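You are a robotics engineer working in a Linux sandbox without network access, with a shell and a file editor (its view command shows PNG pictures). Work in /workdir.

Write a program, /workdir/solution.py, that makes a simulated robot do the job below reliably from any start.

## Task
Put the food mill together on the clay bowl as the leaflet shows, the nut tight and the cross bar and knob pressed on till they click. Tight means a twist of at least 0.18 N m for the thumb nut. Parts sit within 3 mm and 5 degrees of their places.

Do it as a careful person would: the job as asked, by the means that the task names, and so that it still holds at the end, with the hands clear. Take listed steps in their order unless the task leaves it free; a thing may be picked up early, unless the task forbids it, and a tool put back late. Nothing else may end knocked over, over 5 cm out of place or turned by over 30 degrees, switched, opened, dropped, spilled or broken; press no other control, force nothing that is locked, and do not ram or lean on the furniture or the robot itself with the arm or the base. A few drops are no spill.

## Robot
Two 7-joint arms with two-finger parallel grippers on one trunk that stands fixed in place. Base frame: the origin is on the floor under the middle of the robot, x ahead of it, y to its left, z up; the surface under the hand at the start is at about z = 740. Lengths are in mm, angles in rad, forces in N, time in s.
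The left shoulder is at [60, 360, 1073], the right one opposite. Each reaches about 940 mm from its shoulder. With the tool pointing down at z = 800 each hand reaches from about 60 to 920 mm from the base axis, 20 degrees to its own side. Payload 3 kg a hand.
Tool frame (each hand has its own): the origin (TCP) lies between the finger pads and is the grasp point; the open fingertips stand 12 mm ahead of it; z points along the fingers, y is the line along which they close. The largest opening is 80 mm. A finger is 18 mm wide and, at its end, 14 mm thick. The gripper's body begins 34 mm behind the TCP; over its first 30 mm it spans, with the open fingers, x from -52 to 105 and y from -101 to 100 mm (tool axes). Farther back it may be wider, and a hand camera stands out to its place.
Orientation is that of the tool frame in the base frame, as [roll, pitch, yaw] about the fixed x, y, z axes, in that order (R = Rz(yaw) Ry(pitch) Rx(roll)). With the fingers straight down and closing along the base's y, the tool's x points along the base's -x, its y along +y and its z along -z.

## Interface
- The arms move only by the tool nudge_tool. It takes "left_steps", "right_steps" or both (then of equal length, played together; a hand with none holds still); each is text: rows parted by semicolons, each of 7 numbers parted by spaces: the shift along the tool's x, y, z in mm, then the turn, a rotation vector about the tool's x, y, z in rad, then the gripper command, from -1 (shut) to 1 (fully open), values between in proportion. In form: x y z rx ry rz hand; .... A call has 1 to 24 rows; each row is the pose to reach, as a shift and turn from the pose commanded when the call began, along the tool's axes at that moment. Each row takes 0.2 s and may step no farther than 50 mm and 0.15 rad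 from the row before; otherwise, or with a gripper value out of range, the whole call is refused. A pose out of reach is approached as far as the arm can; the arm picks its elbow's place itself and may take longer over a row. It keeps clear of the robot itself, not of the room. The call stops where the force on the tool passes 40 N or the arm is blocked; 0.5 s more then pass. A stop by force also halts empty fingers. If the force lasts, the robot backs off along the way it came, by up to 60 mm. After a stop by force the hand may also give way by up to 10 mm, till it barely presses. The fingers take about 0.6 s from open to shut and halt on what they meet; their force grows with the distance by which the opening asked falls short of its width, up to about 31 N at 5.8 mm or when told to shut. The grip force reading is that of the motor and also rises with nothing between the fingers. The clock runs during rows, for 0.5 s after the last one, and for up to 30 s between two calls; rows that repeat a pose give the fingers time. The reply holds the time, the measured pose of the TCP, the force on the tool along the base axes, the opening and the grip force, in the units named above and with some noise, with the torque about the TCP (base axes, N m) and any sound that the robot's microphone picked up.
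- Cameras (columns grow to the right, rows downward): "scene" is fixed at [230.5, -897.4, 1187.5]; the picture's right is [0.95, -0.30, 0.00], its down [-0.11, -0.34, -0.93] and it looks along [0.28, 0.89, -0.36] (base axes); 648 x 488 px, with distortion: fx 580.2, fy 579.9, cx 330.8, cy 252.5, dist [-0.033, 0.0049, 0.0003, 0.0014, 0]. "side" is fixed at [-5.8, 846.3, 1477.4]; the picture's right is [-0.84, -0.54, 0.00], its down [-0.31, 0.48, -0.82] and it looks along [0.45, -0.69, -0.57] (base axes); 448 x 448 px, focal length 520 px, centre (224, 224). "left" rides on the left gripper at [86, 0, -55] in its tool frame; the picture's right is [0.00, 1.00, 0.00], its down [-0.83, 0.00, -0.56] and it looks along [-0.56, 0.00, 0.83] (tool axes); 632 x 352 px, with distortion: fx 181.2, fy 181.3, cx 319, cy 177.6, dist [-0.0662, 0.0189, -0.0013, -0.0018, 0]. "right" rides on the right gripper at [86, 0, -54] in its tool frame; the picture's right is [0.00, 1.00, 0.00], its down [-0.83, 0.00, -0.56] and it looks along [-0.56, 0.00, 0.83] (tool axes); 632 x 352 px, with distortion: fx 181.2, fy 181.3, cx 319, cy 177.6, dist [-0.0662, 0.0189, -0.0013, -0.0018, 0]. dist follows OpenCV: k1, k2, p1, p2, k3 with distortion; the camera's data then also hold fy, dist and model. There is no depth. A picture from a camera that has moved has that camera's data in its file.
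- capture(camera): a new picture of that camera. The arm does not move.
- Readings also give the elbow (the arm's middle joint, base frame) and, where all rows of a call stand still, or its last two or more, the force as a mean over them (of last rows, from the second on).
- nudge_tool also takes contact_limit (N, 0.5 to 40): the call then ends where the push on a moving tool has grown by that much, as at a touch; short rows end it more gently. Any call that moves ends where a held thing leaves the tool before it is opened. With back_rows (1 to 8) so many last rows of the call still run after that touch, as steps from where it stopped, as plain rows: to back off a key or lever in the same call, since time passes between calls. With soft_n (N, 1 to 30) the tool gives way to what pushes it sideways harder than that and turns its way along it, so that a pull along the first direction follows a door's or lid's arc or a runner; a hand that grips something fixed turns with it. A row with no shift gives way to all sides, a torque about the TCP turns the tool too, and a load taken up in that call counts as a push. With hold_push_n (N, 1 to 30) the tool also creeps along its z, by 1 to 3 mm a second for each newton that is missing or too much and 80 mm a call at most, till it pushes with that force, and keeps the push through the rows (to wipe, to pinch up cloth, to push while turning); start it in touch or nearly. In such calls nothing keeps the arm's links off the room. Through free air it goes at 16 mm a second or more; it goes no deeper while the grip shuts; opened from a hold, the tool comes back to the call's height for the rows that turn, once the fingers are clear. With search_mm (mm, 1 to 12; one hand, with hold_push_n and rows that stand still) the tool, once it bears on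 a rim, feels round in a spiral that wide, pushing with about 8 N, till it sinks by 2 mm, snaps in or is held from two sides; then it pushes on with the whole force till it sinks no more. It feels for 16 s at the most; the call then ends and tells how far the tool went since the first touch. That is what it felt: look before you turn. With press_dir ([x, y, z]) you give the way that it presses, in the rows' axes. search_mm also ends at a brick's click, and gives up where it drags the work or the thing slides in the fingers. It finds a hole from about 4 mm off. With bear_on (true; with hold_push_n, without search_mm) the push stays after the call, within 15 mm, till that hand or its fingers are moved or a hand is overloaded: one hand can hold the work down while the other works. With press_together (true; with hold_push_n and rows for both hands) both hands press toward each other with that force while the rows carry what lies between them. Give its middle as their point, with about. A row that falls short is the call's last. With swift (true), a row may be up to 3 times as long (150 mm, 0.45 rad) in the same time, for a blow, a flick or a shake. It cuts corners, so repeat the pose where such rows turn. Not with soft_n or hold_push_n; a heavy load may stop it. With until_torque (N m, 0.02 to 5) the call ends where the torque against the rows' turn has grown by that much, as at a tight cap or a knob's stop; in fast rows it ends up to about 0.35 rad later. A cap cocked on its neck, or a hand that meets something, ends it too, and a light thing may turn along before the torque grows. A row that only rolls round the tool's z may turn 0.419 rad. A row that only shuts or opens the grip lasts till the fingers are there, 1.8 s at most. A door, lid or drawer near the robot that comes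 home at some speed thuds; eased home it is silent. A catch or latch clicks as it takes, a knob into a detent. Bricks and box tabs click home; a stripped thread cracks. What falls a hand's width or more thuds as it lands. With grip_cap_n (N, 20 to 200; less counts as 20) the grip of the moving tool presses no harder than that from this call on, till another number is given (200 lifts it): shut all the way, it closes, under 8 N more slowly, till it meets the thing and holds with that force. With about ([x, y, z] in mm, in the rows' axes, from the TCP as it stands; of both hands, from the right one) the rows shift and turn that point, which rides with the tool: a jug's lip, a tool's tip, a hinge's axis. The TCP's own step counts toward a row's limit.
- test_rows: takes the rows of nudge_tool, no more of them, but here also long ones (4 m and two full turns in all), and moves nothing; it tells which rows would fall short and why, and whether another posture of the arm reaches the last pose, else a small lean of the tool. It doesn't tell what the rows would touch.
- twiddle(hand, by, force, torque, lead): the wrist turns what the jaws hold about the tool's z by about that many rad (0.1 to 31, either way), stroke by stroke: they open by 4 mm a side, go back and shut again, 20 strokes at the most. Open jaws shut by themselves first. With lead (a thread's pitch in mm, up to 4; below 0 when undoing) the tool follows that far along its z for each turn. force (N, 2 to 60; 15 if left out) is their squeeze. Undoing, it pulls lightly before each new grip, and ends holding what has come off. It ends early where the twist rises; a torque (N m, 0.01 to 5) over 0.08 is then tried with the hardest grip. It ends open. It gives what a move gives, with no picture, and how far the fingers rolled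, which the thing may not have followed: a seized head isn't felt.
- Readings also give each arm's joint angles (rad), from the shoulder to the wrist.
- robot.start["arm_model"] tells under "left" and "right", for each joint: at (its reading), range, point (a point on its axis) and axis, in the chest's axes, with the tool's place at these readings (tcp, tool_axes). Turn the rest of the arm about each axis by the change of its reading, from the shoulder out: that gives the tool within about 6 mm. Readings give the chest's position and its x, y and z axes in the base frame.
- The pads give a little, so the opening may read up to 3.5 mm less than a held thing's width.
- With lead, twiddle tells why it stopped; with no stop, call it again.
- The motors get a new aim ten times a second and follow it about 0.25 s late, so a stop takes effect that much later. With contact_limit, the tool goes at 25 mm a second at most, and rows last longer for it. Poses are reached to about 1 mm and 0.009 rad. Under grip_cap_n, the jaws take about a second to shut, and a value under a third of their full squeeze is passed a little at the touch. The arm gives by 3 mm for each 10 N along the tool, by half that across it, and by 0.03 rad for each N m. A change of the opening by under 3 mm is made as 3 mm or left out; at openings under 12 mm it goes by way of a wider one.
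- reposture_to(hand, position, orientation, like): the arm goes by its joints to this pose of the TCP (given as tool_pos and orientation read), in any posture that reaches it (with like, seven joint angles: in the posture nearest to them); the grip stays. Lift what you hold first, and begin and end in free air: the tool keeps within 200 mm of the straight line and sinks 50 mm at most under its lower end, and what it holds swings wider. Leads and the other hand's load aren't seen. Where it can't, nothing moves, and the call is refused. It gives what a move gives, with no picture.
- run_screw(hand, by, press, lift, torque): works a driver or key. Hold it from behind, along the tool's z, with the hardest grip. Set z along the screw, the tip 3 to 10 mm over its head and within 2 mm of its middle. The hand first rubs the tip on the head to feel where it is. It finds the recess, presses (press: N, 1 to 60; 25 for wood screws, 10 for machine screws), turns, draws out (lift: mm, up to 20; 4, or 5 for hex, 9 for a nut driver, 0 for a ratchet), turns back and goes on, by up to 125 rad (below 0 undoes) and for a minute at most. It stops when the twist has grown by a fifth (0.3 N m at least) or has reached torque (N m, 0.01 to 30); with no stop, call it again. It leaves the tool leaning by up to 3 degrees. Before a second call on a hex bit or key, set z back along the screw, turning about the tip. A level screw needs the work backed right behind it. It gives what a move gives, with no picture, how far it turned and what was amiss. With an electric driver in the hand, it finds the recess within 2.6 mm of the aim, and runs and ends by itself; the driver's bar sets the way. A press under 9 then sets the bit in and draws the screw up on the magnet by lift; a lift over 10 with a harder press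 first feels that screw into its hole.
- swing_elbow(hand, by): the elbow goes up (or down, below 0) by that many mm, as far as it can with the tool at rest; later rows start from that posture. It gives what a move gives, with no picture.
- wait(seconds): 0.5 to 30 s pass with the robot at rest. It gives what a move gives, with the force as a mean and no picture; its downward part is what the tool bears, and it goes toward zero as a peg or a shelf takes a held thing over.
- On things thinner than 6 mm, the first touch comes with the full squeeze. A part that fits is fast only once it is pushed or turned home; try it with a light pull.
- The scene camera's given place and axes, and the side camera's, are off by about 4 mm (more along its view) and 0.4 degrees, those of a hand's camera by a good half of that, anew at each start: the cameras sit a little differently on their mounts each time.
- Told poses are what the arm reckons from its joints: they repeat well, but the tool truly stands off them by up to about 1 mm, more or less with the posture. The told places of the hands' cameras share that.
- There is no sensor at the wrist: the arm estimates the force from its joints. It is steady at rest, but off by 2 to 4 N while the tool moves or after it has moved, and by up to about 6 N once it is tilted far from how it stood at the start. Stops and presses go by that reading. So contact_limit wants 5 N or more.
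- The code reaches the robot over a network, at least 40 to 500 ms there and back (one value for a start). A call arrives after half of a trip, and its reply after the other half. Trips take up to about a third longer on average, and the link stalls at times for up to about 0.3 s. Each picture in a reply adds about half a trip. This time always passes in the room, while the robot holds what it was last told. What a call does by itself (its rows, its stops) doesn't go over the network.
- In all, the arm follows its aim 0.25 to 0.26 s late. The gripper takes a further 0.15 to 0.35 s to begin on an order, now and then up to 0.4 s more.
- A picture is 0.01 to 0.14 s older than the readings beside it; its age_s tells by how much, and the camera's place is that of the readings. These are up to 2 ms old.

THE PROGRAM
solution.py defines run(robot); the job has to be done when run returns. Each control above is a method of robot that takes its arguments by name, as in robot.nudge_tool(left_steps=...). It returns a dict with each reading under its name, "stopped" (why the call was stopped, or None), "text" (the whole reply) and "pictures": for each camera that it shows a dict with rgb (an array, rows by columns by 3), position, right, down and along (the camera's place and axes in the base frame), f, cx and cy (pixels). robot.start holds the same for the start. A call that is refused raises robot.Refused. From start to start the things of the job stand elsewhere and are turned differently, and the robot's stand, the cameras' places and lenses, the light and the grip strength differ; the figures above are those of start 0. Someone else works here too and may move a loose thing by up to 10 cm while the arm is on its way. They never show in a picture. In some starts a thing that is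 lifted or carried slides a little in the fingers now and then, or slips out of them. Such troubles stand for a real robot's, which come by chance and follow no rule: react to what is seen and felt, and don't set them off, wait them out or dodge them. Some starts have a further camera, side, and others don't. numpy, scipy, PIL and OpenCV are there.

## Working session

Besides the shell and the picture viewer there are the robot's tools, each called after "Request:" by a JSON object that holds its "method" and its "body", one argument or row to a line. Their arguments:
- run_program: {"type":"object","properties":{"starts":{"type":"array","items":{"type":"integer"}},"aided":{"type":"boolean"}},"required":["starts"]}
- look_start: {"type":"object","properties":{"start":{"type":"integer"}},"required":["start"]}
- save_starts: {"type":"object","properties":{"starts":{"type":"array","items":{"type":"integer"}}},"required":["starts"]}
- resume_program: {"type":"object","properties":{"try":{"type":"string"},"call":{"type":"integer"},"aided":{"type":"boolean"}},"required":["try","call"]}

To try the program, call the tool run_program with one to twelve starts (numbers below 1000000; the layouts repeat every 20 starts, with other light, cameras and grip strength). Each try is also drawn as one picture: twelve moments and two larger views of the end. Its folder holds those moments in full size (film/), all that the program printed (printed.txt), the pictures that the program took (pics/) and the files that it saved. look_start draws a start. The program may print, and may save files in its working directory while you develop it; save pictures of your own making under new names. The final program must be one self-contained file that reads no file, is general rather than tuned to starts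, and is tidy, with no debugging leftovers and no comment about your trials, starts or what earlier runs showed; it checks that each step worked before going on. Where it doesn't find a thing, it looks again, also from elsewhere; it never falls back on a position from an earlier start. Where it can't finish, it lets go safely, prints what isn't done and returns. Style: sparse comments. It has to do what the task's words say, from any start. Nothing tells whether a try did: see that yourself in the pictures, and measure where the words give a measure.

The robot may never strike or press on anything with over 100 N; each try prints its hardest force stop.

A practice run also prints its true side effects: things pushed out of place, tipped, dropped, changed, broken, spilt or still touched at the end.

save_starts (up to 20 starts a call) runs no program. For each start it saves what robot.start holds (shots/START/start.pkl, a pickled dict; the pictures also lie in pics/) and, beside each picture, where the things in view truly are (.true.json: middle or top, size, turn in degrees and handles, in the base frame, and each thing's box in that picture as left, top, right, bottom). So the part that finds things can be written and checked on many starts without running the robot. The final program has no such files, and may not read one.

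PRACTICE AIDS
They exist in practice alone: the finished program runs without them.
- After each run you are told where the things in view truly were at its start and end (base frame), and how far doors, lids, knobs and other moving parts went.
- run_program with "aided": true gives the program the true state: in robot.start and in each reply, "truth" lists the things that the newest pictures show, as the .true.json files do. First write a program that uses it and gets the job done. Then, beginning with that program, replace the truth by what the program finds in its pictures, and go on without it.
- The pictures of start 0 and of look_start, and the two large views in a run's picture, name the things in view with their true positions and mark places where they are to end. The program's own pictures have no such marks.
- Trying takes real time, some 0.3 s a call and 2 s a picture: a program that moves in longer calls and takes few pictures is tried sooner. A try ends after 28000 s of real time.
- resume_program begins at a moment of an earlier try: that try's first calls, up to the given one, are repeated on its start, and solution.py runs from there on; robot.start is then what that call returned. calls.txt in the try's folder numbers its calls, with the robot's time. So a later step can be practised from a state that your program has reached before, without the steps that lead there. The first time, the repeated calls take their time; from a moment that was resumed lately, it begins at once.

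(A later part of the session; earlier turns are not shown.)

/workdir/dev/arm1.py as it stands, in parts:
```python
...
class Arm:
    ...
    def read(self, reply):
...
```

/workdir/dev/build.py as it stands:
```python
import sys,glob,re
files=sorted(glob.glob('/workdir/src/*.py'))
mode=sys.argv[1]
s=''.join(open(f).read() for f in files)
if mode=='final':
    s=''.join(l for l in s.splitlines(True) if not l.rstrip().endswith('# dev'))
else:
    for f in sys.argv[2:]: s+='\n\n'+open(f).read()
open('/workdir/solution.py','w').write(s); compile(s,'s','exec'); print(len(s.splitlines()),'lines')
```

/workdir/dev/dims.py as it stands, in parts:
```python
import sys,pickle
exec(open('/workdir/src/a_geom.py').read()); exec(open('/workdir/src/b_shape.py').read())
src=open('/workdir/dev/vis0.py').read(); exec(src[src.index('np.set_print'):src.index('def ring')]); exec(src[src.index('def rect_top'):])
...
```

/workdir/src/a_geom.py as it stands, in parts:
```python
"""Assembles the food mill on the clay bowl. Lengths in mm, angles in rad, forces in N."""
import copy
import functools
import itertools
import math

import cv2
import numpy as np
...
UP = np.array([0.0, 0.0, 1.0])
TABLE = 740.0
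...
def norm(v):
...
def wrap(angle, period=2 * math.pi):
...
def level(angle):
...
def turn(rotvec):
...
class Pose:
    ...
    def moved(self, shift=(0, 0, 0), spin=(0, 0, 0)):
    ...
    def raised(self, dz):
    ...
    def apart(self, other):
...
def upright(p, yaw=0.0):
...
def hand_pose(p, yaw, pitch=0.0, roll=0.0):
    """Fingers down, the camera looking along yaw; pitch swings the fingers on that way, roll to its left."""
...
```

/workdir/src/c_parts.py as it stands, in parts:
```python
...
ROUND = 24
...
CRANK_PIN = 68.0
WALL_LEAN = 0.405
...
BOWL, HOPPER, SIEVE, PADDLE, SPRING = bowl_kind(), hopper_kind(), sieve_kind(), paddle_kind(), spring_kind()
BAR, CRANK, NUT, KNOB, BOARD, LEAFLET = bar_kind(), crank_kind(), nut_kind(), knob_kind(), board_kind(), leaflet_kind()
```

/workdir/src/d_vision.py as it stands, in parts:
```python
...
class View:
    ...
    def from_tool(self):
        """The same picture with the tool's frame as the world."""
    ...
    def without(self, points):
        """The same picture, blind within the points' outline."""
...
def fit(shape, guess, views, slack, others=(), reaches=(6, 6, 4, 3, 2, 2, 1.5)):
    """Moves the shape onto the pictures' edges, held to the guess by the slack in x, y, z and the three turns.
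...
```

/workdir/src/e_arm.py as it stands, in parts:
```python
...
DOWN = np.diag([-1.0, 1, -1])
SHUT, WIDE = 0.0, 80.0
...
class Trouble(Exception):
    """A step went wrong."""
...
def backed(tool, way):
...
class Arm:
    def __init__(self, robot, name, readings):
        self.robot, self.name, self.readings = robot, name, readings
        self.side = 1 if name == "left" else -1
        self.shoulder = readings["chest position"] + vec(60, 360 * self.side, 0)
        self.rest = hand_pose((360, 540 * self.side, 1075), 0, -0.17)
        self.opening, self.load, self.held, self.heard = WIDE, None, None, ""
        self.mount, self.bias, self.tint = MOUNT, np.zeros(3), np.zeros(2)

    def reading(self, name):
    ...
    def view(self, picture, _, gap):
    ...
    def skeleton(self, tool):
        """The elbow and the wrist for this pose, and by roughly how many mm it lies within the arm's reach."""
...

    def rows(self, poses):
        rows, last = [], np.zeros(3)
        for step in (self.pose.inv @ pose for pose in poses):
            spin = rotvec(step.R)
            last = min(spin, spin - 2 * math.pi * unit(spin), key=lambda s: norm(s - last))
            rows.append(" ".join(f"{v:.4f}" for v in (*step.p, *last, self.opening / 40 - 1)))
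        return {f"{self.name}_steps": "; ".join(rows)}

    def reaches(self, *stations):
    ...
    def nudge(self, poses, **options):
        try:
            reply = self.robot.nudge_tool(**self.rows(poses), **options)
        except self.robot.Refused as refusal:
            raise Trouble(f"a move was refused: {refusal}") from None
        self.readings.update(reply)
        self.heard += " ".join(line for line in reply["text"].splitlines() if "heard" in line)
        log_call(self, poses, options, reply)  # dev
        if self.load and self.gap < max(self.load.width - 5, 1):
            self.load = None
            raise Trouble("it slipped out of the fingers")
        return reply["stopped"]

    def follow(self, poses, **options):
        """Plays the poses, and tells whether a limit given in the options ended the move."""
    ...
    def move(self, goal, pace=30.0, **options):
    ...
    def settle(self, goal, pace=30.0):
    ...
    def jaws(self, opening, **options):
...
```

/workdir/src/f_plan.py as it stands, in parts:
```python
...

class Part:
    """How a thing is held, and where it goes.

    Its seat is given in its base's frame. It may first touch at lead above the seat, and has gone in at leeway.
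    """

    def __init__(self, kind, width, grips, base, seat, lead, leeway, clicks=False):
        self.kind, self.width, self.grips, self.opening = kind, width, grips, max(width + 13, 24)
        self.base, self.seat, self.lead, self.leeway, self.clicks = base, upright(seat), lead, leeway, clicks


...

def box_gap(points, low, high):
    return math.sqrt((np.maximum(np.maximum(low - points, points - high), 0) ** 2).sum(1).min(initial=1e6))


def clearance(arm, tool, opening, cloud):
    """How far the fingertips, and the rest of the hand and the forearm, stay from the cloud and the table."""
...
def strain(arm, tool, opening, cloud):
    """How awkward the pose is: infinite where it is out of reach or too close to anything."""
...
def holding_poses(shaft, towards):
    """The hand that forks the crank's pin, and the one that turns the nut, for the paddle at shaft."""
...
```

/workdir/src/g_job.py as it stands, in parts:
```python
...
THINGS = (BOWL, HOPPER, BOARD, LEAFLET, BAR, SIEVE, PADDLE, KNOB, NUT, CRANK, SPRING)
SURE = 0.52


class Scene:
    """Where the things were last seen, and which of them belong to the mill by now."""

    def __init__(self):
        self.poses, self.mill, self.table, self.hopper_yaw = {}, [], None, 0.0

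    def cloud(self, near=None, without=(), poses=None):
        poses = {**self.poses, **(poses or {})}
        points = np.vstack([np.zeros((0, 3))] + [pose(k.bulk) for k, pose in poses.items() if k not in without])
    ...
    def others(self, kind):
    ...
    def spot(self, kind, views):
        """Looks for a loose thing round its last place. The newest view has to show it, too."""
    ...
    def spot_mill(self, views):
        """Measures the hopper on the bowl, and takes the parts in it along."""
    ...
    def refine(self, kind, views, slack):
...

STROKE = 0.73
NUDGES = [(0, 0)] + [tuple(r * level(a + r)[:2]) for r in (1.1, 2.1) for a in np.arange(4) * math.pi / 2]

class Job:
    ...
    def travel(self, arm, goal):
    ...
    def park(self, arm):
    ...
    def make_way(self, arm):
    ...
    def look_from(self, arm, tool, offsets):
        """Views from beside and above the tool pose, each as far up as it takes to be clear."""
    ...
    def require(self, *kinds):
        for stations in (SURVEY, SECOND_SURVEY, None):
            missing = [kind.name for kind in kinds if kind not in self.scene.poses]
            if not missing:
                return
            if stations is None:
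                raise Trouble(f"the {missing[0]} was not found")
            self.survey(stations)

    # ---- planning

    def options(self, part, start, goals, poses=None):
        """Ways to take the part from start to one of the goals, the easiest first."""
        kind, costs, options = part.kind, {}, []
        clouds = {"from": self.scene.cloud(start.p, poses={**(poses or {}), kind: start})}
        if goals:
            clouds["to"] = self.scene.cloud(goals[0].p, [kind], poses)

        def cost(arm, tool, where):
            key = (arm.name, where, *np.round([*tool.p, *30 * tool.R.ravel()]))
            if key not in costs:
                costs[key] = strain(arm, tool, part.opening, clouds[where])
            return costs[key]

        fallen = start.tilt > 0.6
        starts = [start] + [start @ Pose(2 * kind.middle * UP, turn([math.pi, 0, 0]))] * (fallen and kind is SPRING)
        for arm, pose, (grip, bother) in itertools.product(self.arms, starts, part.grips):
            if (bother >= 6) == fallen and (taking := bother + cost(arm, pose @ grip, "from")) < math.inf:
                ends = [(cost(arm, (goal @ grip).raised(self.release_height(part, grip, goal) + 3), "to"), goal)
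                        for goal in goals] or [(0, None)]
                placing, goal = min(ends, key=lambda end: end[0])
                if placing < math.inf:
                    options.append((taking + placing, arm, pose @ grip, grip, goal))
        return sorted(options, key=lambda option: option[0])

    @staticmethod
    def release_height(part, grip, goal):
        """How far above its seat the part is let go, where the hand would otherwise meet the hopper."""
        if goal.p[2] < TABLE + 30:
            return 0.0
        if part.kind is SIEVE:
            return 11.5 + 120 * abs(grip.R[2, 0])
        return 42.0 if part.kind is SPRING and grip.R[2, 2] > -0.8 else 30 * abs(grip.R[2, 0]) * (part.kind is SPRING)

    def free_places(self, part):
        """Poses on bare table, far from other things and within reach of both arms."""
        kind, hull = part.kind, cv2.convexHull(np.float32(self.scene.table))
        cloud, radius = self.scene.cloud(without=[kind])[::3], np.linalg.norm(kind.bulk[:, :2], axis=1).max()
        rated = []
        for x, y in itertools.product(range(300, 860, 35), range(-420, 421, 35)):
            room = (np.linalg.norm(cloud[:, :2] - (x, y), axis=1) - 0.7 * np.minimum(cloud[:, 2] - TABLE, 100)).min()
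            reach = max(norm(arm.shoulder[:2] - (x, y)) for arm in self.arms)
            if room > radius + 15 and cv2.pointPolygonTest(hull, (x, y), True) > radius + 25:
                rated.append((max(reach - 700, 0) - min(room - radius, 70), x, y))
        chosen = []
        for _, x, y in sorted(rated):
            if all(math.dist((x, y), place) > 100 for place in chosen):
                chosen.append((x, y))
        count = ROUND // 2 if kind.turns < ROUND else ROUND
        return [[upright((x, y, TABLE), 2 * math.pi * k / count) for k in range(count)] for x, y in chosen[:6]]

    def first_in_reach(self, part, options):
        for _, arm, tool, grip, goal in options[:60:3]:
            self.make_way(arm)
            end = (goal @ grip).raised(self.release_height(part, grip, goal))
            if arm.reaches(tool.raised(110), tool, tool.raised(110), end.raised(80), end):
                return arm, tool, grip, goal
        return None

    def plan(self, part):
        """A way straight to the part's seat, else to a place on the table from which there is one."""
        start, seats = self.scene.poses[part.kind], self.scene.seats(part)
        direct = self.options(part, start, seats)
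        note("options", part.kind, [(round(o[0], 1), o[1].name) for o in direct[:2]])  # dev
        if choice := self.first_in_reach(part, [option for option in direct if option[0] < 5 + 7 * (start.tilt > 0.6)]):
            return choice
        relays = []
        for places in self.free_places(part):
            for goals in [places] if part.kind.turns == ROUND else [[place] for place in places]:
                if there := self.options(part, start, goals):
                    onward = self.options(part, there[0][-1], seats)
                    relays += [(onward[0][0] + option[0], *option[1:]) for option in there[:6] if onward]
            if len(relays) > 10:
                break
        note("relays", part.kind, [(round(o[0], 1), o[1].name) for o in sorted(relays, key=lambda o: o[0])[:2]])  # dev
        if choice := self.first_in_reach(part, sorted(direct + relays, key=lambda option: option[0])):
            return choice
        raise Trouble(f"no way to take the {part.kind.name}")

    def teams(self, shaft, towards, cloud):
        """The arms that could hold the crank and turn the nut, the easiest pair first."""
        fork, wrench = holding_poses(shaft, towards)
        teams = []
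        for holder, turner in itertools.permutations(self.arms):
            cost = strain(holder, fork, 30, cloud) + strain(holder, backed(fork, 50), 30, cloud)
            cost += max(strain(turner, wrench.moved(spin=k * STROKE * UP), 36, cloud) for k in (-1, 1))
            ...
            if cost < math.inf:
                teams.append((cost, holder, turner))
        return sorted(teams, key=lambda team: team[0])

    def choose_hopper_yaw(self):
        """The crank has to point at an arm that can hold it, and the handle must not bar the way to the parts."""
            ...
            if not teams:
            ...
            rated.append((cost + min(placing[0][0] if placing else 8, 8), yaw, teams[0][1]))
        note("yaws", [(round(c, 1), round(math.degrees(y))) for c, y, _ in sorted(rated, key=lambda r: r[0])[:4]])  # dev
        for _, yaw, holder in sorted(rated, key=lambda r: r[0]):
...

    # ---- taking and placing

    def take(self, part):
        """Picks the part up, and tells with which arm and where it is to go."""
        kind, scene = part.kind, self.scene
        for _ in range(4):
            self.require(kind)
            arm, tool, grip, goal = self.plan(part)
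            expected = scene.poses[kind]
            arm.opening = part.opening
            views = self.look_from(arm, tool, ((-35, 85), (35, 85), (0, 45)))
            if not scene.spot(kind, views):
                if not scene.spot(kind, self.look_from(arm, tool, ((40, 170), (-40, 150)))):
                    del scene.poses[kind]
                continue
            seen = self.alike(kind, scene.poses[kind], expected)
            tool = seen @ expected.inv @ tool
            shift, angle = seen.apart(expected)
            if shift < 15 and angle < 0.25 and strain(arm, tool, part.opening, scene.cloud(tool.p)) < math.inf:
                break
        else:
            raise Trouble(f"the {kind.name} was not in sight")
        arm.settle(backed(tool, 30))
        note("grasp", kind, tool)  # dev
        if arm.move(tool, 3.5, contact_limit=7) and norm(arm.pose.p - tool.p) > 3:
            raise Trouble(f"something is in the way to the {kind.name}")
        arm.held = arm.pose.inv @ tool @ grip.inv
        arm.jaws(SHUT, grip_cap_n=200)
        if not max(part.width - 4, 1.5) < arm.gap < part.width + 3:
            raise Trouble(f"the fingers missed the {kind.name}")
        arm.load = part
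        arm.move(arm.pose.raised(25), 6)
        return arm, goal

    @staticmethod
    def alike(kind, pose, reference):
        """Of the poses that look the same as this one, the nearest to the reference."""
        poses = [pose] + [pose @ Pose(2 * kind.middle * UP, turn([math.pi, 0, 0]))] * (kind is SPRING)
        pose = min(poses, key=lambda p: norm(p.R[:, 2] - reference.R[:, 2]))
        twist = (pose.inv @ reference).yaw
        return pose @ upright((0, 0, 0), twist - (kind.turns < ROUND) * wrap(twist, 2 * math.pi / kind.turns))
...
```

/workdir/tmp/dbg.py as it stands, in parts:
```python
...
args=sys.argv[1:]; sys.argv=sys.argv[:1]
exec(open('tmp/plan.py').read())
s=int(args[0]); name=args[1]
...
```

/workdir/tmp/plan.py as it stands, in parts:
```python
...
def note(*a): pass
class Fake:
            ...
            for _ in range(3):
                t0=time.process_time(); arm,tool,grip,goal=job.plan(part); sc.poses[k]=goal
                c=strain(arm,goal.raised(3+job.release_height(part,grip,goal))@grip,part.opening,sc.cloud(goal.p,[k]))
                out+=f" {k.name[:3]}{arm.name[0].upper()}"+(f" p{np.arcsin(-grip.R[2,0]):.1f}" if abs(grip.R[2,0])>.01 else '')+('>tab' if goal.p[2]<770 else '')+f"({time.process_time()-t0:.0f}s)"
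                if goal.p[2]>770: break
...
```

```bash
cd /workdir && python3 - <<'E'
s=open('src/f_plan.py').read()
a=s.index('class Part:'); b=s.index('def box_gap')
s=s[:a]+'''class Grip:
    """The hand's pose in a thing's frame. Use is "any", "relay" (only to shift the thing) or "fallen"."""

    def __init__(self, pose, width, bother, use="any"):
        self.pose, self.width, self.bother, self.use = pose, width, bother, use
        self.opening, self.lean = max(width + 13, 24), abs(pose.R[2, 0])


class Part:
    """A thing's grips, and its seat in its base's frame.

    It may first touch at lead above the seat, and has gone in at leeway.
    """

    def __init__(self, kind, grips, base, seat, lead, leeway, clicks=False):
        self.kind, self.grips, self.base, self.seat = kind, grips, base, upright(seat)
        self.lead, self.leeway, self.clicks = lead, leeway, clicks

    def drop(self, grip, goal):
        """How far above its goal the part is let go, where the hand would otherwise meet the mill."""
        if on_table(goal) or self.kind not in (SIEVE, SPRING):
            return 0.0
        if self.kind is SIEVE:
            return 11.5 + 120 * grip.lean
        return 42.0 if grip.use == "fallen" else 9 + 30 * grip.lean


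def on_table(pose):
    return pose.p[2] < TABLE + 30


def stem_grips(width, z, fallen_z=None):
    grips = []
    for yaw in np.linspace(0, 2 * math.pi, ROUND, endpoint=False):
        grips += [Grip(hand_pose((0, 0, z), yaw, pitch), width, 8 * pitch ** 2 + 2 * abs(pitch))
                  for pitch in (0, 0.2, -0.2, 0.45, -0.45, 0.65)]
        if fallen_z:
            grips += [Grip(backed(hand_pose((0, 0, fallen_z), yaw, pitch), 6.5), width, 0, "fallen")
                      for pitch in (0.75, -0.8, -1.05, -1.2)]
    return grips


def flat_grips(width, places):
    return [Grip(hand_pose((x, 0, z + 6 * abs(pitch)), yaw, pitch), width, bother + 8 * pitch ** 2 + 2 * abs(pitch))
            for x, z, bother in places for yaw in (0, math.pi) for pitch in (0, 0.2, -0.2, -0.45)]


def crank_grips():
    by_pin = [Grip(hand_pose((CRANK_PIN, 0, 22), yaw + skew, pitch), 8, 2 + 2 * abs(pitch) + abs(skew), "relay")
              for yaw in (-math.pi / 2, math.pi / 2) for skew in (0, -0.3, 0.3) for pitch in (0, 0.2, -0.2)]
    return by_pin + flat_grips(18, [(26, 13.5, 0), (36, 13.5, 0.2), (46, 13.5, 0.6), (30, 15.5, 1)])


def wall_grips():
    return [Grip(hand_pose(78.2 * level(a) + 57 * UP, a + side * math.pi / 2, 0, side * WALL_LEAN), 3.8, abs(math.cos(a)))
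            for a in np.radians([*range(30, 151, 15), 210, 225, 240, 300, 315, 330]) for side in (-1, 1)]


PARTS = {part.kind: part for part in (
    Part(HOPPER, wall_grips(), BOWL, (0, 0, 51), 16, 5),
    Part(SIEVE, stem_grips(12, 24), HOPPER, (0, 0, 3), 16, 16),
    Part(PADDLE, stem_grips(12, 64), SIEVE, (0, 0, 3), 20, 6),
    Part(SPRING, stem_grips(19.4, 33, 28), PADDLE, (0, 0, 28), 66, 13),
    Part(BAR, flat_grips(24, [(0, 13, 0), (22, 13, 2), (-22, 13, 2)]), HOPPER, (0, 0, 70), 30, 7.5, clicks=True),
    Part(CRANK, crank_grips(), PADDLE, (0, 0, 74), 20, 3.5),
    Part(NUT, stem_grips(25.4, 14.5), PADDLE, (0, 0, 88), 6, 2.2),
    Part(KNOB, stem_grips(31, 28, 28), CRANK, (CRANK_PIN, 0, 8), 20, 9, clicks=True))}


'''+s[b:]
open('src/f_plan.py','w').write(s)

s=open('src/e_arm.py').read()
s=s.replace('''self.opening, self.load, self.held, self.heard = WIDE, None, None, ""''','''self.opening, self.heard = WIDE, ""
        self.load = self.grip = self.held = None''')
s=s.replace('''    def rows(self, poses):
''','''    def rows(self, poses):
''')
s=s.replace("max(self.load.width - 5, 1)","max(self.grip.width - 5, 1)")
open('src/e_arm.py','w').write(s)

s=open('src/g_job.py').read()
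a=s.index('    # ---- planning'); b=s.index('    def free_places')
s=s[:a]+'''    # ---- planning

    def options(self, part, start, goals, poses=None):
        """Ways to take the part from start to one of the goals, the easiest first."""
        kind, costs, options = part.kind, {}, []
        clouds = {"from": self.scene.cloud(start.p, poses={**(poses or {}), kind: start})}
        if goals:
            clouds["to"] = self.scene.cloud(goals[0].p, [kind], poses)

        def cost(arm, tool, grip, where):
            key = (arm.name, where, *np.round([*tool.p, *30 * tool.R.ravel()]))
            if key not in costs:
                costs[key] = strain(arm, tool, grip.opening, clouds[where])
            return costs[key]

        fallen = start.tilt > 0.6
        uses = ["fallen"] if fallen else ["any"] if goals and not on_table(goals[0]) else ["any", "relay"]
        starts = [start, flipped(kind, start)] if fallen and kind is SPRING else [start]
        for arm, pose, grip in itertools.product(self.arms, starts, part.grips):
            tool = pose @ grip.pose
            if grip.use in uses and (taking := grip.bother + cost(arm, tool, grip, "from")) < math.inf:
                ends = [(cost(arm, (goal @ grip.pose).raised(part.drop(grip, goal) + 3), grip, "to")
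                         + 0.1 * part.drop(grip, goal) * (kind is SIEVE), goal) for goal in goals]
                placing, goal = min(ends, key=lambda end: end[0], default=(0, None))
                if placing < math.inf:
                    options.append(Option(taking + placing, arm, tool, grip, goal))
        return sorted(options, key=by_cost)

'''+s[b:]
a=s.index('    def first_in_reach'); b=s.index('    def teams')
s=s[:a]+'''    def first_in_reach(self, part, options):
        for option in options[:60:3]:
            _, arm, tool, grip, goal = option
            self.make_way(arm)
            end = (goal @ grip.pose).raised(part.drop(grip, goal))
            if arm.reaches(tool.raised(110), tool, tool.raised(110), end.raised(80), end):
                return option
        return None

    def plan(self, part):
        """A way straight to the part's seat, else to a place on the table from which there is one."""
        start, seats = self.scene.poses[part.kind], self.scene.seats(part)
        direct = self.options(part, start, seats)
        note("options", part.kind, [(round(o[0], 1), o[1].name) for o in direct[:2]])  # dev
        if choice := self.first_in_reach(part, [option for option in direct if option.cost < 8]):
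            return choice
        relays = []
        for places in self.free_places(part):
            for goals in [places] if part.kind.turns == ROUND else [[place] for place in places]:
                there = self.options(part, start, goals)
                if there and (onward := self.options(part, there[0].goal, seats)):
                    relays += [option._replace(cost=option.cost + onward[0].cost) for option in there[:6]]
            if len(relays) > 10:
                break
        note("relays", part.kind, [(round(o[0], 1), o[1].name) for o in sorted(relays, key=by_cost)[:2]])  # dev
        if choice := self.first_in_reach(part, sorted(direct + relays, key=by_cost)):
            return choice
        raise Trouble(f"no way to take the {part.kind.name}")

'''+s[b:]
s=s.replace('''STROKE = 0.73
''','''Option = collections.namedtuple("Option", "cost arm tool grip goal")
by_cost = operator.itemgetter(0)
STROKE, TIGHT = 0.73, 0.24
''')
s=s.replace("sorted(teams, key=lambda team: team[0])","sorted(teams, key=by_cost)").replace("sorted(rated, key=lambda r: r[0])","sorted(rated, key=by_cost)")
a=s.index('    # ---- taking and placing')
s=s[:a]+'''    # ---- taking and placing

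    def approach(self, part):
        """Brings a hand over the part, and tells how to take it from where it lies now."""
        kind, scene = part.kind, self.scene
        for _ in range(5):
            self.require(kind)
            option = self.plan(part)
            arm, expected = option.arm, scene.poses[kind]
            arm.opening = option.grip.opening
            if not scene.spot(kind, self.look_from(arm, option.tool, ((-35, 85), (35, 85), (0, 45)))):
                if not scene.spot(kind, self.look_from(arm, option.tool, ((40, 170), (-40, 150)))):
                    del scene.poses[kind]
                continue
            seen = alike(kind, scene.poses[kind], expected)
            tool = seen @ expected.inv @ option.tool
            shift, angle = seen.apart(expected)
            if shift < 15 and angle < 0.25 and strain(arm, tool, arm.opening, scene.cloud(tool.p)) < math.inf:
                return option._replace(tool=tool)
        raise Trouble(f"the {kind.name} was not in sight")

    def take(self, part, arm, tool, grip):
        arm.settle(backed(tool, 30))
        note("grasp", part.kind, tool)  # dev
        if arm.move(tool, 3.5, contact_limit=7) and norm(arm.pose.p - tool.p) > 3:
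            raise Trouble(f"something is in the way to the {part.kind.name}")
        arm.grip, arm.held = grip, arm.pose.inv @ tool @ grip.pose.inv
        arm.jaws(SHUT, grip_cap_n=200)
        if not max(grip.width - 4, 1.5) < arm.gap < grip.width + 3:
            raise Trouble(f"the fingers missed the {part.kind.name}")
        arm.load = part
        arm.move(arm.pose.raised(25), 6)

    def check_load(self, arm, views):
        """Measures how the part sits in the fingers."""
        kind, views = arm.load.kind, [view.from_tool() for view in views]
        spin = 0.05 if kind is PADDLE else 0.02
        snug = fit(kind.shape, arm.held, views, (0.5, 0.4, 0.5, 0.01, 0.02, spin), reaches=(4, 3, 2, 2, 1.5))
        note("snug", kind, snug[1], arm.held, snug[0])  # dev
        slid = [fit(kind.shape, (Pose((x, 0, z), turn([0, pivot, 0])) @ arm.held), views, (3, 0.4, 3, 0.01, 0.1, spin))
                for x, z, pivot in ((0, 0, 0), (0, 5, 0), (4, 2, 0), (-4, 2, 0), (0, 2, 0.2), (0, 2, -0.2))]
        slid = max(slid, key=lambda found: found[1])
        note("slid", kind, slid[1], arm.held, slid[0])  # dev
        arm.held = slid[0] if slid[1] > 1.15 * snug[1] + 0.03 and kind is not SPRING else snug[0]

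    def set_down(self, arm, goal):
        self.check_load(arm, self.look_from(arm, goal @ arm.held.inv, ((0, 40),)))
        tool = goal @ arm.held.inv
        arm.move(tool.raised(10))
        arm.move(tool.raised(-4), 1.5, contact_limit=6)
        self.let_go(arm)

    def let_go(self, arm):
        self.scene.poses[arm.load.kind] = arm.pose @ arm.held
        arm.jaws(arm.grip.opening)
        arm.move(backed(arm.pose, 45), 12)

    def insert(self, arm, goal):
        part, scene = arm.load, self.scene
        kind = part.kind
        hover = max(part.lead, scene.cloud(without=set(THINGS) - {BOWL, *scene.mill})[:, 2].max() - goal.p[2]) + 14
        views = self.look_from(arm, goal @ arm.held.inv, ((-32, hover + 10), (32, hover + 10), (0, hover)))
        self.check_load(arm, views)
        views = [view.without((view.tool @ arm.held)(kind.bulk)) for view in views]
        if kind is HOPPER:
            scene.spot(BOWL, views)
        else:
            scene.spot_mill(views)
            if part.base is not HOPPER:
                scene.refine(part.base, views, (0.7, 0.7, 0.3, 0.003, 0.003, 0.05))
        seat = min(scene.seats(part), key=lambda pose: pose.apart(goal)[1])
        tool = seat @ arm.held.inv
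        above = part.drop(arm.grip, seat)
        note("seat", kind, seat, tool)  # dev
        arm.settle(tool.raised(hover))
        for nudge in NUDGES:
            aim = tool.moved((*nudge, 0))
            arm.settle(aim.raised(part.lead + 4), 12)
            arm.move(aim.raised(above or -1.5), 1.8, contact_limit=6)
            short = arm.pose.p[2] - tool.p[2]
            note("down", kind, nudge, short)  # dev
            if short < max(part.leeway, above + 4):
                break
            arm.move(arm.pose.raised(part.lead + 4 - short), 5)
        else:
            raise Trouble(f"the {kind.name} does not go on")
        if part.clicks:
            self.press_home(arm)
        self.let_go(arm)
        scene.poses[kind] = seat
        return tool

    def press_home(self, arm):
        arm.heard = ""
        for limit in (10, 14, 18, 22, 26, 30):
            arm.move(arm.pose.raised(-6 - 0.35 * limit), 1.2, contact_limit=limit)
            note("press", limit, arm.heard, arm.pose)  # dev
            if "snap" in arm.heard or "click" in arm.heard:
                return
        raise Trouble("it did not click")

    def confirm(self, arm, part, tool):
        """Checks from two sides that the part sits in its place."""
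        kind, scene = part.kind, self.scene
        views = self.look_from(arm, tool, ((35, 70), (-35, 70)))
        seat = scene.poses[kind]
        if kind is HOPPER:
            scene.mill = [BOWL]
        else:
            scene.spot_mill(views)
        pose, support = fit(kind.shape, seat, views, (2, 2, 2, 0.03, 0.03, 0.1), scene.others(kind))
        note("confirm", kind, support, seat, pose)  # dev
        scene.poses[kind] = seat if kind is SPRING else upright((*pose.p[:2], seat.p[2]), pose.yaw)
        scene.mill.append(kind)

    def mount(self, part):
        for _ in range(8):
            try:
                _, arm, tool, grip, goal = self.approach(part)
                self.take(part, arm, tool, grip)
                if on_table(goal):
                    self.set_down(arm, goal)
                    continue
                self.confirm(arm, part, self.insert(arm, goal))
                return
            except Trouble as trouble:
                print(f"{part.kind.name}: {trouble}")
                raise  # dev
        raise Trouble(f"the {part.kind.name} is not in its place")

    # ---- the nut

    def fork_crank(self):
        """One hand takes the crank's pin loosely between its fingers. Tells which, and which is left to turn."""
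        scene = self.scene
        shaft, towards = scene.poses[PADDLE].p, scene.poses[HOPPER].yaw + 0.05
        fork, _ = holding_poses(shaft, scene.poses[CRANK].yaw)
        for _, holder, turner in self.teams(shaft, towards, scene.cloud(shaft)):
            self.make_way(holder)
            if holder.reaches(backed(fork, 50).raised(60), backed(fork, 50), fork):
                break
        else:
            raise Trouble("no arm can hold the crank")
        holder.opening = 30
        self.travel(holder, backed(fork, 50))
        holder.settle(backed(fork, 30))
        if holder.move(fork, 4, contact_limit=8) and norm(holder.pose.p - fork.p) > 4:
            raise Trouble("something is in the way to the crank's pin")
        holder.jaws(13)
        holder.settle(holding_poses(shaft, towards)[0], 4)
        return holder, turner, towards

    def tighten(self):
        """Turns the nut stroke by stroke. Its twist shows in the force with which the crank bears on the fork."""
        scene = self.scene
        holder, turner, towards = self.fork_crank()
        shaft = scene.poses[PADDLE].p
        wrench = holding_poses(shaft, towards)[1]
        turner.opening = 36
        self.travel(turner, wrench.raised(60))
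        turner.settle(wrench.raised(25))
        if turner.move(wrench, 4, contact_limit=8) and norm(turner.pose.p - wrench.p) > 3:
            raise Trouble("something is in the way to the nut")
        off_centre = (scene.poses[BOWL].p - shaft) * (1, 1, 0)
        wrench = wrench.moved(off_centre * min(1, 2 / (norm(off_centre) + 1e-6)))

        def bearing():
            return holder.reading("force") @ level(towards - math.pi / 2) * CRANK_PIN / 1000

        squeeze, peaks = 20, [0.0]
        for stroke in range(60):
            turner.jaws(33)
            turner.roll_to(wrench.raised(-min(0.2 * stroke, 1.5)).moved(spin=STROKE * UP))
            rest, left, twists = bearing(), 2 * STROKE, [0.0]
            turner.jaws(SHUT, grip_cap_n=squeeze)
            if turner.gap < 20:
                raise Trouble("the nut is not on its stud")
            while left > 0.01 and max(twists) < TIGHT:
                step = min(left, 2 * STROKE if stroke < 18 and peaks[-1] < 0.06 else 0.3 if twists[-1] > 0.1 else STROKE)
                stopped = turner.roll(step, until_torque=0.5)
                twists.append(bearing() - rest)
                left = 0 if stopped else left - step
            peaks.append(max(twists))
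            note("stroke", stroke, twists, NUT)  # dev
            if peaks[-1] >= TIGHT or min(peaks[-2:]) >= 0.21:
                break
            if min(peaks[-2:]) > 0.1:
                squeeze += 4
        else:
            raise Trouble("the nut does not get tight")
        turner.jaws(36)
        turner.move(turner.pose.raised(70), 15)
        self.park(turner)
        holder.jaws(30)
        holder.move(backed(holder.pose, 50), 12)
        holder.move(holder.pose.raised(60))
        self.park(holder)

    def assemble(self):
        self.require(BOWL, HOPPER)
        self.choose_hopper_yaw()
        for kind, part in PARTS.items():
            self.mount(part)
            if kind is NUT:
                self.tighten()
        for arm in self.arms:
            self.park(arm)
'''
s=s.replace('''class Scene:''','''def flipped(kind, pose):
    return pose @ Pose(2 * kind.middle * UP, turn([math.pi, 0, 0]))


def alike(kind, pose, reference):
    """Of the poses that look the same as this one, the nearest to the reference."""
    if kind is SPRING and pose.R[:, 2] @ reference.R[:, 2] < 0:
        pose = flipped(kind, pose)
    twist = (pose.inv @ reference).yaw
    return pose @ upright((0, 0, 0), twist - (kind.turns < ROUND) * wrap(twist, 2 * math.pi / kind.turns))


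class Scene:''')
s=s.replace("SURE = 0.52\n\n\n","SURE = 0.52\n\n\n")
open('src/g_job.py','w').write(s)

s=open('src/e_arm.py').read()
s+='''
    def roll(self, angle, **options):
        count = math.ceil(abs(angle) / 0.4)
        return self.nudge([self.pose @ upright((0, 0, 0), angle * (k + 1) / count) for k in range(count)], **options)

    def roll_to(self, goal):
        """Goes to a pose that lies close by but for a roll."""
        angle = (self.pose.inv @ goal).yaw
        count = math.ceil(abs(angle) / 0.4 + 1e-6)
        self.follow([goal @ upright((0, 0, 0), angle * (k / count - 1)) for k in range(count + 1)])
'''
open('src/e_arm.py','w').write(s)
s=open('src/a_geom.py').read()
s=s.replace("import copy\n","import collections\nimport copy\n").replace("import math\n","import math\nimport operator\n")
open('src/a_geom.py','w').write(s)
s=open('tmp/plan.py').read()
s=s.replace("arm,tool,grip,goal=job.plan(part)","c,arm,tool,grip,goal=job.plan(part); grip=grip.pose")
s=s.replace("                c=strain(arm,goal.raised(3+job.release_height(part,grip,goal))@grip,part.opening,sc.cloud(goal.p,[k]))\n","")
s=s.replace('''f"({time.process_time()-t0:.0f}s)"''','''f"({c:.0f}"+(f",{time.process_time()-t0:.0f}s)" if time.process_time()-t0>2 else ')')''')
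open('tmp/plan.py','w').write(s)
E
export OMP_NUM_THREADS=1 OPENBLAS_NUM_THREADS=1
(timeout 550 python3 tmp/plan.py 0 1 2 3 4 5 6 7 8 9 > tmp/o1.txt 2>&1 &  timeout 550 python3 tmp/plan.py 10 11 12 13 14 15 16 17 18 19 > tmp/o2.txt 2>&1; wait); cat tmp/o1.txt tmp/o2.txt
```

```text
0 yaw -75 17s: hopL(2) sieR(5) padR(4) sprL(3) barR(2) craR>tab(6,6s) craR(2) nutR(2) knoR(2)
1 yaw 105 26s: hopL(3) sieR(6) padL(4) sprR(3) barL(2) craR(3) nutR(2) knoR(3)
2 yaw 105 13s: hopL(3) sieR(5) padR(4) sprR(3) barL(2) FAIL no way to take the crank
3 yaw -75 9s: hopL(4) sieL(5) padL p-0.2(5) sprL(3) barL(3) craL(4) nutR p0.2(4) knoR p0.2(3)
4 yaw -105 6s: hopL(3) sieL(6) padR p0.2(6) sprL p-1.2(4) barL(2) craR p0.2(4) nutL p0.2(4) knoR(3)
5 yaw 105 25s: hopL(2) sieR(5) padR(4) sprR p0.2(5) barL(2) craL(2) nutR(2) knoR(2)
6 yaw 75 13s: hopL(3) sieL(6) FAIL no way to take the paddle
7 yaw -105 5s: hopL(4) sieL(6) padL(5) sprL(3) barR p0.2(5) craL p-0.5(7) nutR p0.2(4) knoR(3)
8 yaw 105 14s: hopL(3) sieR(5) padR(4) sprL(3) barR(2) craR(2) nutL(2) knoR(2)
9 yaw -90 10s: hopL(3) sieL(6) padR(4) sprL(3) barL(4) craL(3) nutR(2) knoR(2)
10 yaw -90 11s: hopL(3) sieR p0.2(7) padL(4) sprL(3) barL(3) craL(2) nutL(2) knoL(2)
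11 yaw 90 17s: hopL(3) sieR(5) padR(4) sprR(3) barL(2) craL p0.2(5) nutR p0.2(4) knoR(2)
12 yaw -90 14s: hopL(3) sieL(6) padR(4) sprR(3) barL(2) craR(3) nutR(2) knoR(2)
13 yaw -105 17s: hopL(3) sieL(5) padL(4) sprR p0.2(3) barL(3) craL(2) nutL(2) knoR(2)
14 yaw -75 30s: hopL(3) sieR(5) padL(4) sprR(3) barR(2) craL(3) nutR(2) knoR(2)
15 yaw 105 28s: hopL(3) sieL(5) padR(4) sprR p0.2(3) barR(2) craR(2) nutR(2) knoL(2)
16 yaw 90 18s: hopL(3) sieR(5) padR(4) sprL(3) barL(2) craR(2) nutR(2) knoR(2)
17 yaw -90 15s: hopL(3) sieL(5) padL(4) sprL(3) barL(3) craR>tab(7,5s) craR(3) nutR(2) knoL(2)
18 yaw -75 14s: hopL(3) sieL(5) padL(4) sprL(3) barL(2) craR(3) nutR(2) knoR(2)
19 yaw -90 10s: hopL(3) sieL(5) padL(5) sprL(3) barL(2) craR(3) nutR(3) knoR(2)
```

```bash
cd /workdir && cat > tmp/dbg.py <<'E'
import sys
args=sys.argv[1:]; sys.argv=sys.argv[:1]
exec(open('tmp/plan.py').read())
s=int(args[0]); name=args[1]; use=args[2]
job=Job(Fake()); sc=job.scene
P,sc.table=pickle.load(open(f'tmp/scene{s}.pkl','rb')); sc.poses={k:Pose(*P[k.name]) for k in THINGS if k.name in P}
k=[k for k in THINGS if k.name==name][0]; part=PARTS[k]
for q,p in sc.poses.items(): print(q.name,p.p.round(),round(np.degrees(p.yaw)),round(np.degrees(p.tilt)))
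start=sc.poses[k]
for arm in job.arms:
  rows=[]
  for g in part.grips:
    if g.use!=use: continue
    grip=g.pose; tool=start@grip
    ease=min(arm.skeleton(pose)[2] for pose in (tool, tool.raised(70)))
    if ease<-20: continue
    cl={q.name:np.round(np.min([clearance(arm,pose,g.opening,p(q.bulk)) for pose in (tool,backed(tool,45))],0)).tolist() for q,p in sc.poses.items() if q in (k,LEAFLET,BOWL,PADDLE)}
    rows.append((arm.name,grip.p.round(),round(np.degrees(Pose(R=tool.R@DOWN).yaw)),round(np.arcsin(-grip.R[2,0]),2),round(ease),cl))
  for r in rows[:20]: print(*r)
print(len(job.free_places(part)))
E
python3 tmp/dbg.py 2 crank relay| cut -c1-200; python3 tmp/dbg.py 6 paddle any| cut -c1-200
```

```text
bowl [532.  32. 739.] 0 1
hopper [710. 287. 739.] -163 0
board [ 396. -224.  740.] -87 0
leaflet [ 746. -328.  740.] -99 0
bar [ 435. -203.  755.] 92 0
sieve [340. 298. 740.] 0 1
paddle [346.   5. 741.] 26 0
knob [ 326. -453.  742.] 0 0
nut [ 536. -308.  739.] 0 0
crank [678. -54. 740.] 95 4
spring [ 420. -394.  740.] 0 0
left [68.  0. 22.] 5 -0.0 99 {'bowl': [6.0, 1.0], 'leaflet': [6.0, 28.0], 'paddle': [6.0, 45.0], 'crank': [4.0, 30.0]}
left [68.  0. 22.] 5 0.2 126 {'bowl': [4.0, 0.0], 'leaflet': [4.0, 32.0], 'paddle': [4.0, 39.0], 'crank': [3.0, 29.0]}
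left [68.  0. 22.] 4 -0.2 66 {'bowl': [5.0, 11.0], 'leaflet': [5.0, 26.0], 'paddle': [5.0, 41.0], 'crank': [3.0, 29.0]}
left [68.  0. 22.] -13 -0.0 99 {'bowl': [6.0, 0.0], 'leaflet': [6.0, 42.0], 'paddle': [6.0, 45.0], 'crank': [4.0, 30.0]}
left [68.  0. 22.] -12 0.2 130 {'bowl': [5.0, 0.0], 'leaflet': [5.0, 39.0], 'paddle': [5.0, 39.0], 'crank': [3.0, 29.0]}
left [68.  0. 22.] -13 -0.2 61 {'bowl': [5.0, 11.0], 'leaflet': [5.0, 34.0], 'paddle': [5.0, 42.0], 'crank': [3.0, 29.0]}
left [68.  0. 22.] 22 -0.0 99 {'bowl': [6.0, -1.0], 'leaflet': [6.0, 31.0], 'paddle': [6.0, 44.0], 'crank': [4.0, 30.0]}
left [68.  0. 22.] 22 0.2 119 {'bowl': [4.0, 0.0], 'leaflet': [4.0, 30.0], 'paddle': [4.0, 39.0], 'crank': [3.0, 29.0]}
left [68.  0. 22.] 21 -0.2 74 {'bowl': [5.0, 4.0], 'leaflet': [5.0, 31.0], 'paddle': [5.0, 39.0], 'crank': [3.0, 29.0]}
left [68.  0. 22.] -175 -0.0 99 {'bowl': [6.0, 0.0], 'leaflet': [6.0, 28.0], 'paddle': [6.0, 45.0], 'crank': [4.0, 30.0]}
left [68.  0. 22.] -176 0.2 66 {'bowl': [5.0, 0.0], 'leaflet': [5.0, 26.0], 'paddle': [5.0, 41.0], 'crank': [3.0, 29.0]}
left [68.  0. 22.] -175 -0.2 126 {'bowl': [4.0, 0.0], 'leaflet': [4.0, 32.0], 'paddle': [4.0, 39.0], 'crank': [3.0, 29.0]}
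left [68.  0. 22.] 167 -0.0 99 {'bowl': [6.0, 0.0], 'leaflet': [6.0, 42.0], 'paddle': [6.0, 45.0], 'crank': [4.0, 30.0]}
left [68.  0. 22.] 167 0.2 61 {'bowl': [5.0, 1.0], 'leaflet': [5.0, 28.0], 'paddle': [5.0, 42.0], 'crank': [3.0, 29.0]}
left [68.  0. 22.] 168 -0.2 105 {'bowl': [5.0, 0.0], 'leaflet': [5.0, 39.0], 'paddle': [5.0, 39.0], 'crank': [3.0, 29.0]}
left [68.  0. 22.] -158 -0.0 99 {'bowl': [6.0, 0.0], 'leaflet': [6.0, 31.0], 'paddle': [6.0, 44.0], 'crank': [4.0, 30.0]}
left [68.  0. 22.] -159 0.2 74 {'bowl': [5.0, 0.0], 'leaflet': [5.0, 31.0], 'paddle': [5.0, 39.0], 'crank': [3.0, 29.0]}
left [68.  0. 22.] -158 -0.2 119 {'bowl': [4.0, 0.0], 'leaflet': [4.0, 30.0], 'paddle': [4.0, 39.0], 'crank': [3.0, 29.0]}
right [68.  0. 22.] 5 -0.0 73 {'bowl': [6.0, 1.0], 'leaflet': [6.0, 28.0], 'paddle': [6.0, 45.0], 'crank': [4.0, 30.0]}
right [68.  0. 22.] 5 0.2 103 {'bowl': [4.0, 0.0], 'leaflet': [4.0, 32.0], 'paddle': [4.0, 39.0], 'crank': [3.0, 29.0]}
right [68.  0. 22.] 4 -0.2 37 {'bowl': [5.0, 11.0], 'leaflet': [5.0, 26.0], 'paddle': [5.0, 41.0], 'crank': [3.0, 29.0]}
right [68.  0. 22.] -13 -0.0 73 {'bowl': [6.0, 0.0], 'leaflet': [6.0, 42.0], 'paddle': [6.0, 45.0], 'crank': [4.0, 30.0]}
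right [68.  0. 22.] -12 0.2 96 {'bowl': [5.0, 0.0], 'leaflet': [5.0, 39.0], 'paddle': [5.0, 39.0], 'crank': [3.0, 29.0]}
right [68.  0. 22.] -13 -0.2 44 {'bowl': [5.0, 11.0], 'leaflet': [5.0, 34.0], 'paddle': [5.0, 42.0], 'crank': [3.0, 29.0]}
right [68.  0. 22.] 22 -0.0 73 {'bowl': [6.0, -1.0], 'leaflet': [6.0, 31.0], 'paddle': [6.0, 44.0], 'crank': [4.0, 30.0]}
right [68.  0. 22.] 22 0.2 106 {'bowl': [4.0, 0.0], 'leaflet': [4.0, 30.0], 'paddle': [4.0, 39.0], 'crank': [3.0, 29.0]}
right [68.  0. 22.] 21 -0.2 33 {'bowl': [5.0, 4.0], 'leaflet': [5.0, 31.0], 'paddle': [5.0, 39.0], 'crank': [3.0, 29.0]}
right [68.  0. 22.] -175 -0.0 73 {'bowl': [6.0, 0.0], 'leaflet': [6.0, 28.0], 'paddle': [6.0, 45.0], 'crank': [4.0, 30.0]}
right [68.  0. 22.] -176 0.2 37 {'bowl': [5.0, 0.0], 'leaflet': [5.0, 26.0], 'paddle': [5.0, 41.0], 'crank': [3.0, 29.0]}
right [68.  0. 22.] -175 -0.2 103 {'bowl': [4.0, 0.0], 'leaflet': [4.0, 32.0], 'paddle': [4.0, 39.0], 'crank': [3.0, 29.0]}
right [68.  0. 22.] 167 -0.0 73 {'bowl': [6.0, 0.0], 'leaflet': [6.0, 42.0], 'paddle': [6.0, 45.0], 'crank': [4.0, 30.0]}
right [68.  0. 22.] 167 0.2 44 {'bowl': [5.0, 1.0], 'leaflet': [5.0, 28.0], 'paddle': [5.0, 42.0], 'crank': [3.0, 29.0]}
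right [68.  0. 22.] 168 -0.2 96 {'bowl': [5.0, 0.0], 'leaflet': [5.0, 39.0], 'paddle': [5.0, 39.0], 'crank': [3.0, 29.0]}
right [68.  0. 22.] -158 -0.0 73 {'bowl': [6.0, 0.0], 'leaflet': [6.0, 31.0], 'paddle': [6.0, 44.0], 'crank': [4.0, 30.0]}
right [68.  0. 22.] -159 0.2 33 {'bowl': [5.0, 0.0], 'leaflet': [5.0, 31.0], 'paddle': [5.0, 39.0], 'crank': [3.0, 29.0]}
right [68.  0. 22.] -158 -0.2 86 {'bowl': [4.0, 0.0], 'leaflet': [4.0, 30.0], 'paddle': [4.0, 39.0], 'crank': [3.0, 29.0]}
2
bowl [638.  18. 739.] 0 1
hopper [639. 305. 738.] -151 0
board [ 502. -238.  737.] -85 0
leaflet [ 947. -334.  739.] -87 0
bar [ 540. -214.  753.] 95 0
sieve [467.  51. 743.] 0 0
paddle [867.  27. 738.] 154 0
knob [ 676. -435.  738.] 0 0
nut [ 797. -390.  737.] 0 0
crank [ 655. -124.  739.] -23 1
spring [ 682. -314.  740.] 0 0
left [ 0.  0. 64.] 153 -0.45 -4 {'bowl': [48.0, 54.0], 'leaflet': [48.0, 77.0], 'paddle': [6.0, 7.0]}
left [ 0.  0. 64.] 168 -0.45 -5 {'bowl': [48.0, 58.0], 'leaflet': [48.0, 63.0], 'paddle': [7.0, 8.0]}
left [ 0.  0. 64.] -177 -0.45 -11 {'bowl': [48.0, 61.0], 'leaflet': [48.0, 77.0], 'paddle': [6.0, 8.0]}
left [ 0.  0. 64.] -71 0.65 -18 {'bowl': [48.0, 25.0], 'leaflet': [48.0, 39.0], 'paddle': [7.0, 10.0]}
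left [ 0.  0. 64.] -56 0.45 -16 {'bowl': [48.0, 28.0], 'leaflet': [48.0, 61.0], 'paddle': [6.0, 8.0]}
left [ 0.  0. 64.] -57 0.65 -1 {'bowl': [48.0, 22.0], 'leaflet': [48.0, 39.0], 'paddle': [6.0, 10.0]}
left [ 0.  0. 64.] -42 0.45 -7 {'bowl': [48.0, 41.0], 'leaflet': [48.0, 61.0], 'paddle': [7.0, 8.0]}
left [ 0.  0. 64.] -42 0.65 10 {'bowl': [48.0, 19.0], 'leaflet': [48.0, 38.0], 'paddle': [7.0, 10.0]}
left [ 0.  0. 64.] -27 0.45 -4 {'bowl': [48.0, 27.0], 'leaflet': [48.0, 61.0], 'paddle': [6.0, 7.0]}
left [ 0.  0. 64.] -27 0.65 15 {'bowl': [48.0, 13.0], 'leaflet': [48.0, 38.0], 'paddle': [6.0, 10.0]}
left [ 0.  0. 64.] -12 0.45 -5 {'bowl': [48.0, 8.0], 'leaflet': [48.0, 61.0], 'paddle': [7.0, 8.0]}
left [ 0.  0. 64.] -12 0.65 13 {'bowl': [48.0, -7.0], 'leaflet': [48.0, 38.0], 'paddle': [7.0, 10.0]}
left [ 0.  0. 64.] 3 0.45 -11 {'bowl': [48.0, 2.0], 'leaflet': [48.0, 60.0], 'paddle': [6.0, 8.0]}
left [ 0.  0. 64.] 3 0.65 5 {'bowl': [48.0, -7.0], 'leaflet': [48.0, 38.0], 'paddle': [6.0, 10.0]}
left [ 0.  0. 64.] 18 0.65 -9 {'bowl': [48.0, -5.0], 'leaflet': [48.0, 38.0], 'paddle': [7.0, 10.0]}
left [ 0.  0. 64.] 138 -0.45 -7 {'bowl': [48.0, 41.0], 'leaflet': [48.0, 77.0], 'paddle': [7.0, 8.0]}
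right [ 0.  0. 64.] 3 0.65 -13 {'bowl': [48.0, -7.0], 'leaflet': [48.0, 38.0], 'paddle': [6.0, 10.0]}
right [ 0.  0. 64.] 18 0.65 -6 {'bowl': [48.0, -5.0], 'leaflet': [48.0, 38.0], 'paddle': [7.0, 10.0]}
right [ 0.  0. 64.] 33 0.65 -7 {'bowl': [48.0, 19.0], 'leaflet': [48.0, 37.0], 'paddle': [6.0, 10.0]}
right [ 0.  0. 64.] 48 0.65 -14 {'bowl': [48.0, 20.0], 'leaflet': [48.0, 29.0], 'paddle': [7.0, 10.0]}
3
```

```bash
cd /workdir && ls shots/2/pics shots/6/pics && python3 -c "
import cv2,numpy as np
a=[cv2.imread(f'shots/{s}/pics/000_scene.png') for s in (2,6)]
cv2.imwrite('tmp/a.png',np.hstack(a))"
```

```text
shots/2/pics:
000_left.json
000_left.png
000_left.true.json
000_right.json
000_right.png
000_right.true.json
000_scene.json
000_scene.png
000_scene.true.json
000_side.json
000_side.png
000_side.true.json

shots/6/pics:
000_left.json
000_left.png
000_left.true.json
000_right.json
000_right.png
000_right.true.json
000_scene.json
000_scene.png
000_scene.true.json
000_side.json
000_side.png
000_side.true.json
```

View /workdir/tmp/a.png

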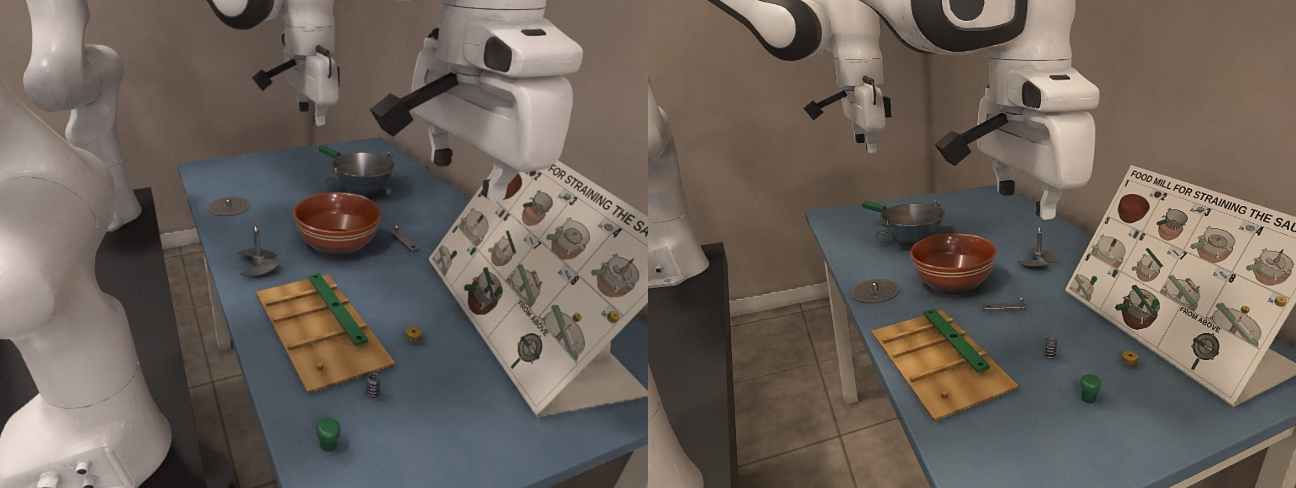

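```bash
cd /workdir && python3 - <<'E'
s=open('src/f_plan.py').read()
s=s.replace("(0, 0.2, -0.2, 0.45, -0.45, 0.65)]","LEANS]")
s=s.replace('''    by_pin = [Grip(hand_pose((CRANK_PIN, 0, 22), yaw + skew, pitch), 8, 2 + 2 * abs(pitch) + abs(skew), "relay")
              for yaw in (-math.pi / 2, math.pi / 2) for skew in (0, -0.3, 0.3) for pitch in (0, 0.2, -0.2)]
''','''    by_pin = [Grip(hand_pose((CRANK_PIN, 0, 22 + 2 * abs(pitch)), side * math.pi / 2 + skew, pitch), 8,
                   2 + 2 * abs(pitch) + abs(skew), "relay") for side in (-1, 1) for skew in (0, -0.3, 0.3) for pitch in LEANS]
''')
s=s.replace("for pitch in (0, 0.2, -0.2, -0.45)]","for pitch in LEANS]")
s=s.replace("class Grip:","LEANS = (0, 0.2, -0.2, 0.45, -0.45, 0.65, -0.65)\n\n\nclass Grip:")
s=s.replace("clearance\n\nLEANS","clearance\n\nLEANS")
open('src/f_plan.py','w').write(s)
E
export OMP_NUM_THREADS=1 OPENBLAS_NUM_THREADS=1
(timeout 550 python3 tmp/plan.py 2 > tmp/o1.txt 2>&1 &  timeout 550 python3 tmp/plan.py 6 > tmp/o2.txt 2>&1; wait); cat tmp/o1.txt tmp/o2.txt; python3 dev/build.py dev dev/hooks.py
```

```text
2 yaw -105 15s: hopL(3) sieR(5) padR(4) sprR(3) barL(2) craL p0.4>tab(11,8s) craR(3) nutR(2) knoR p0.5(5)
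6 yaw 75 15s: hopL(3) sieL(6) FAIL no way to take the paddle
1441 lines
```

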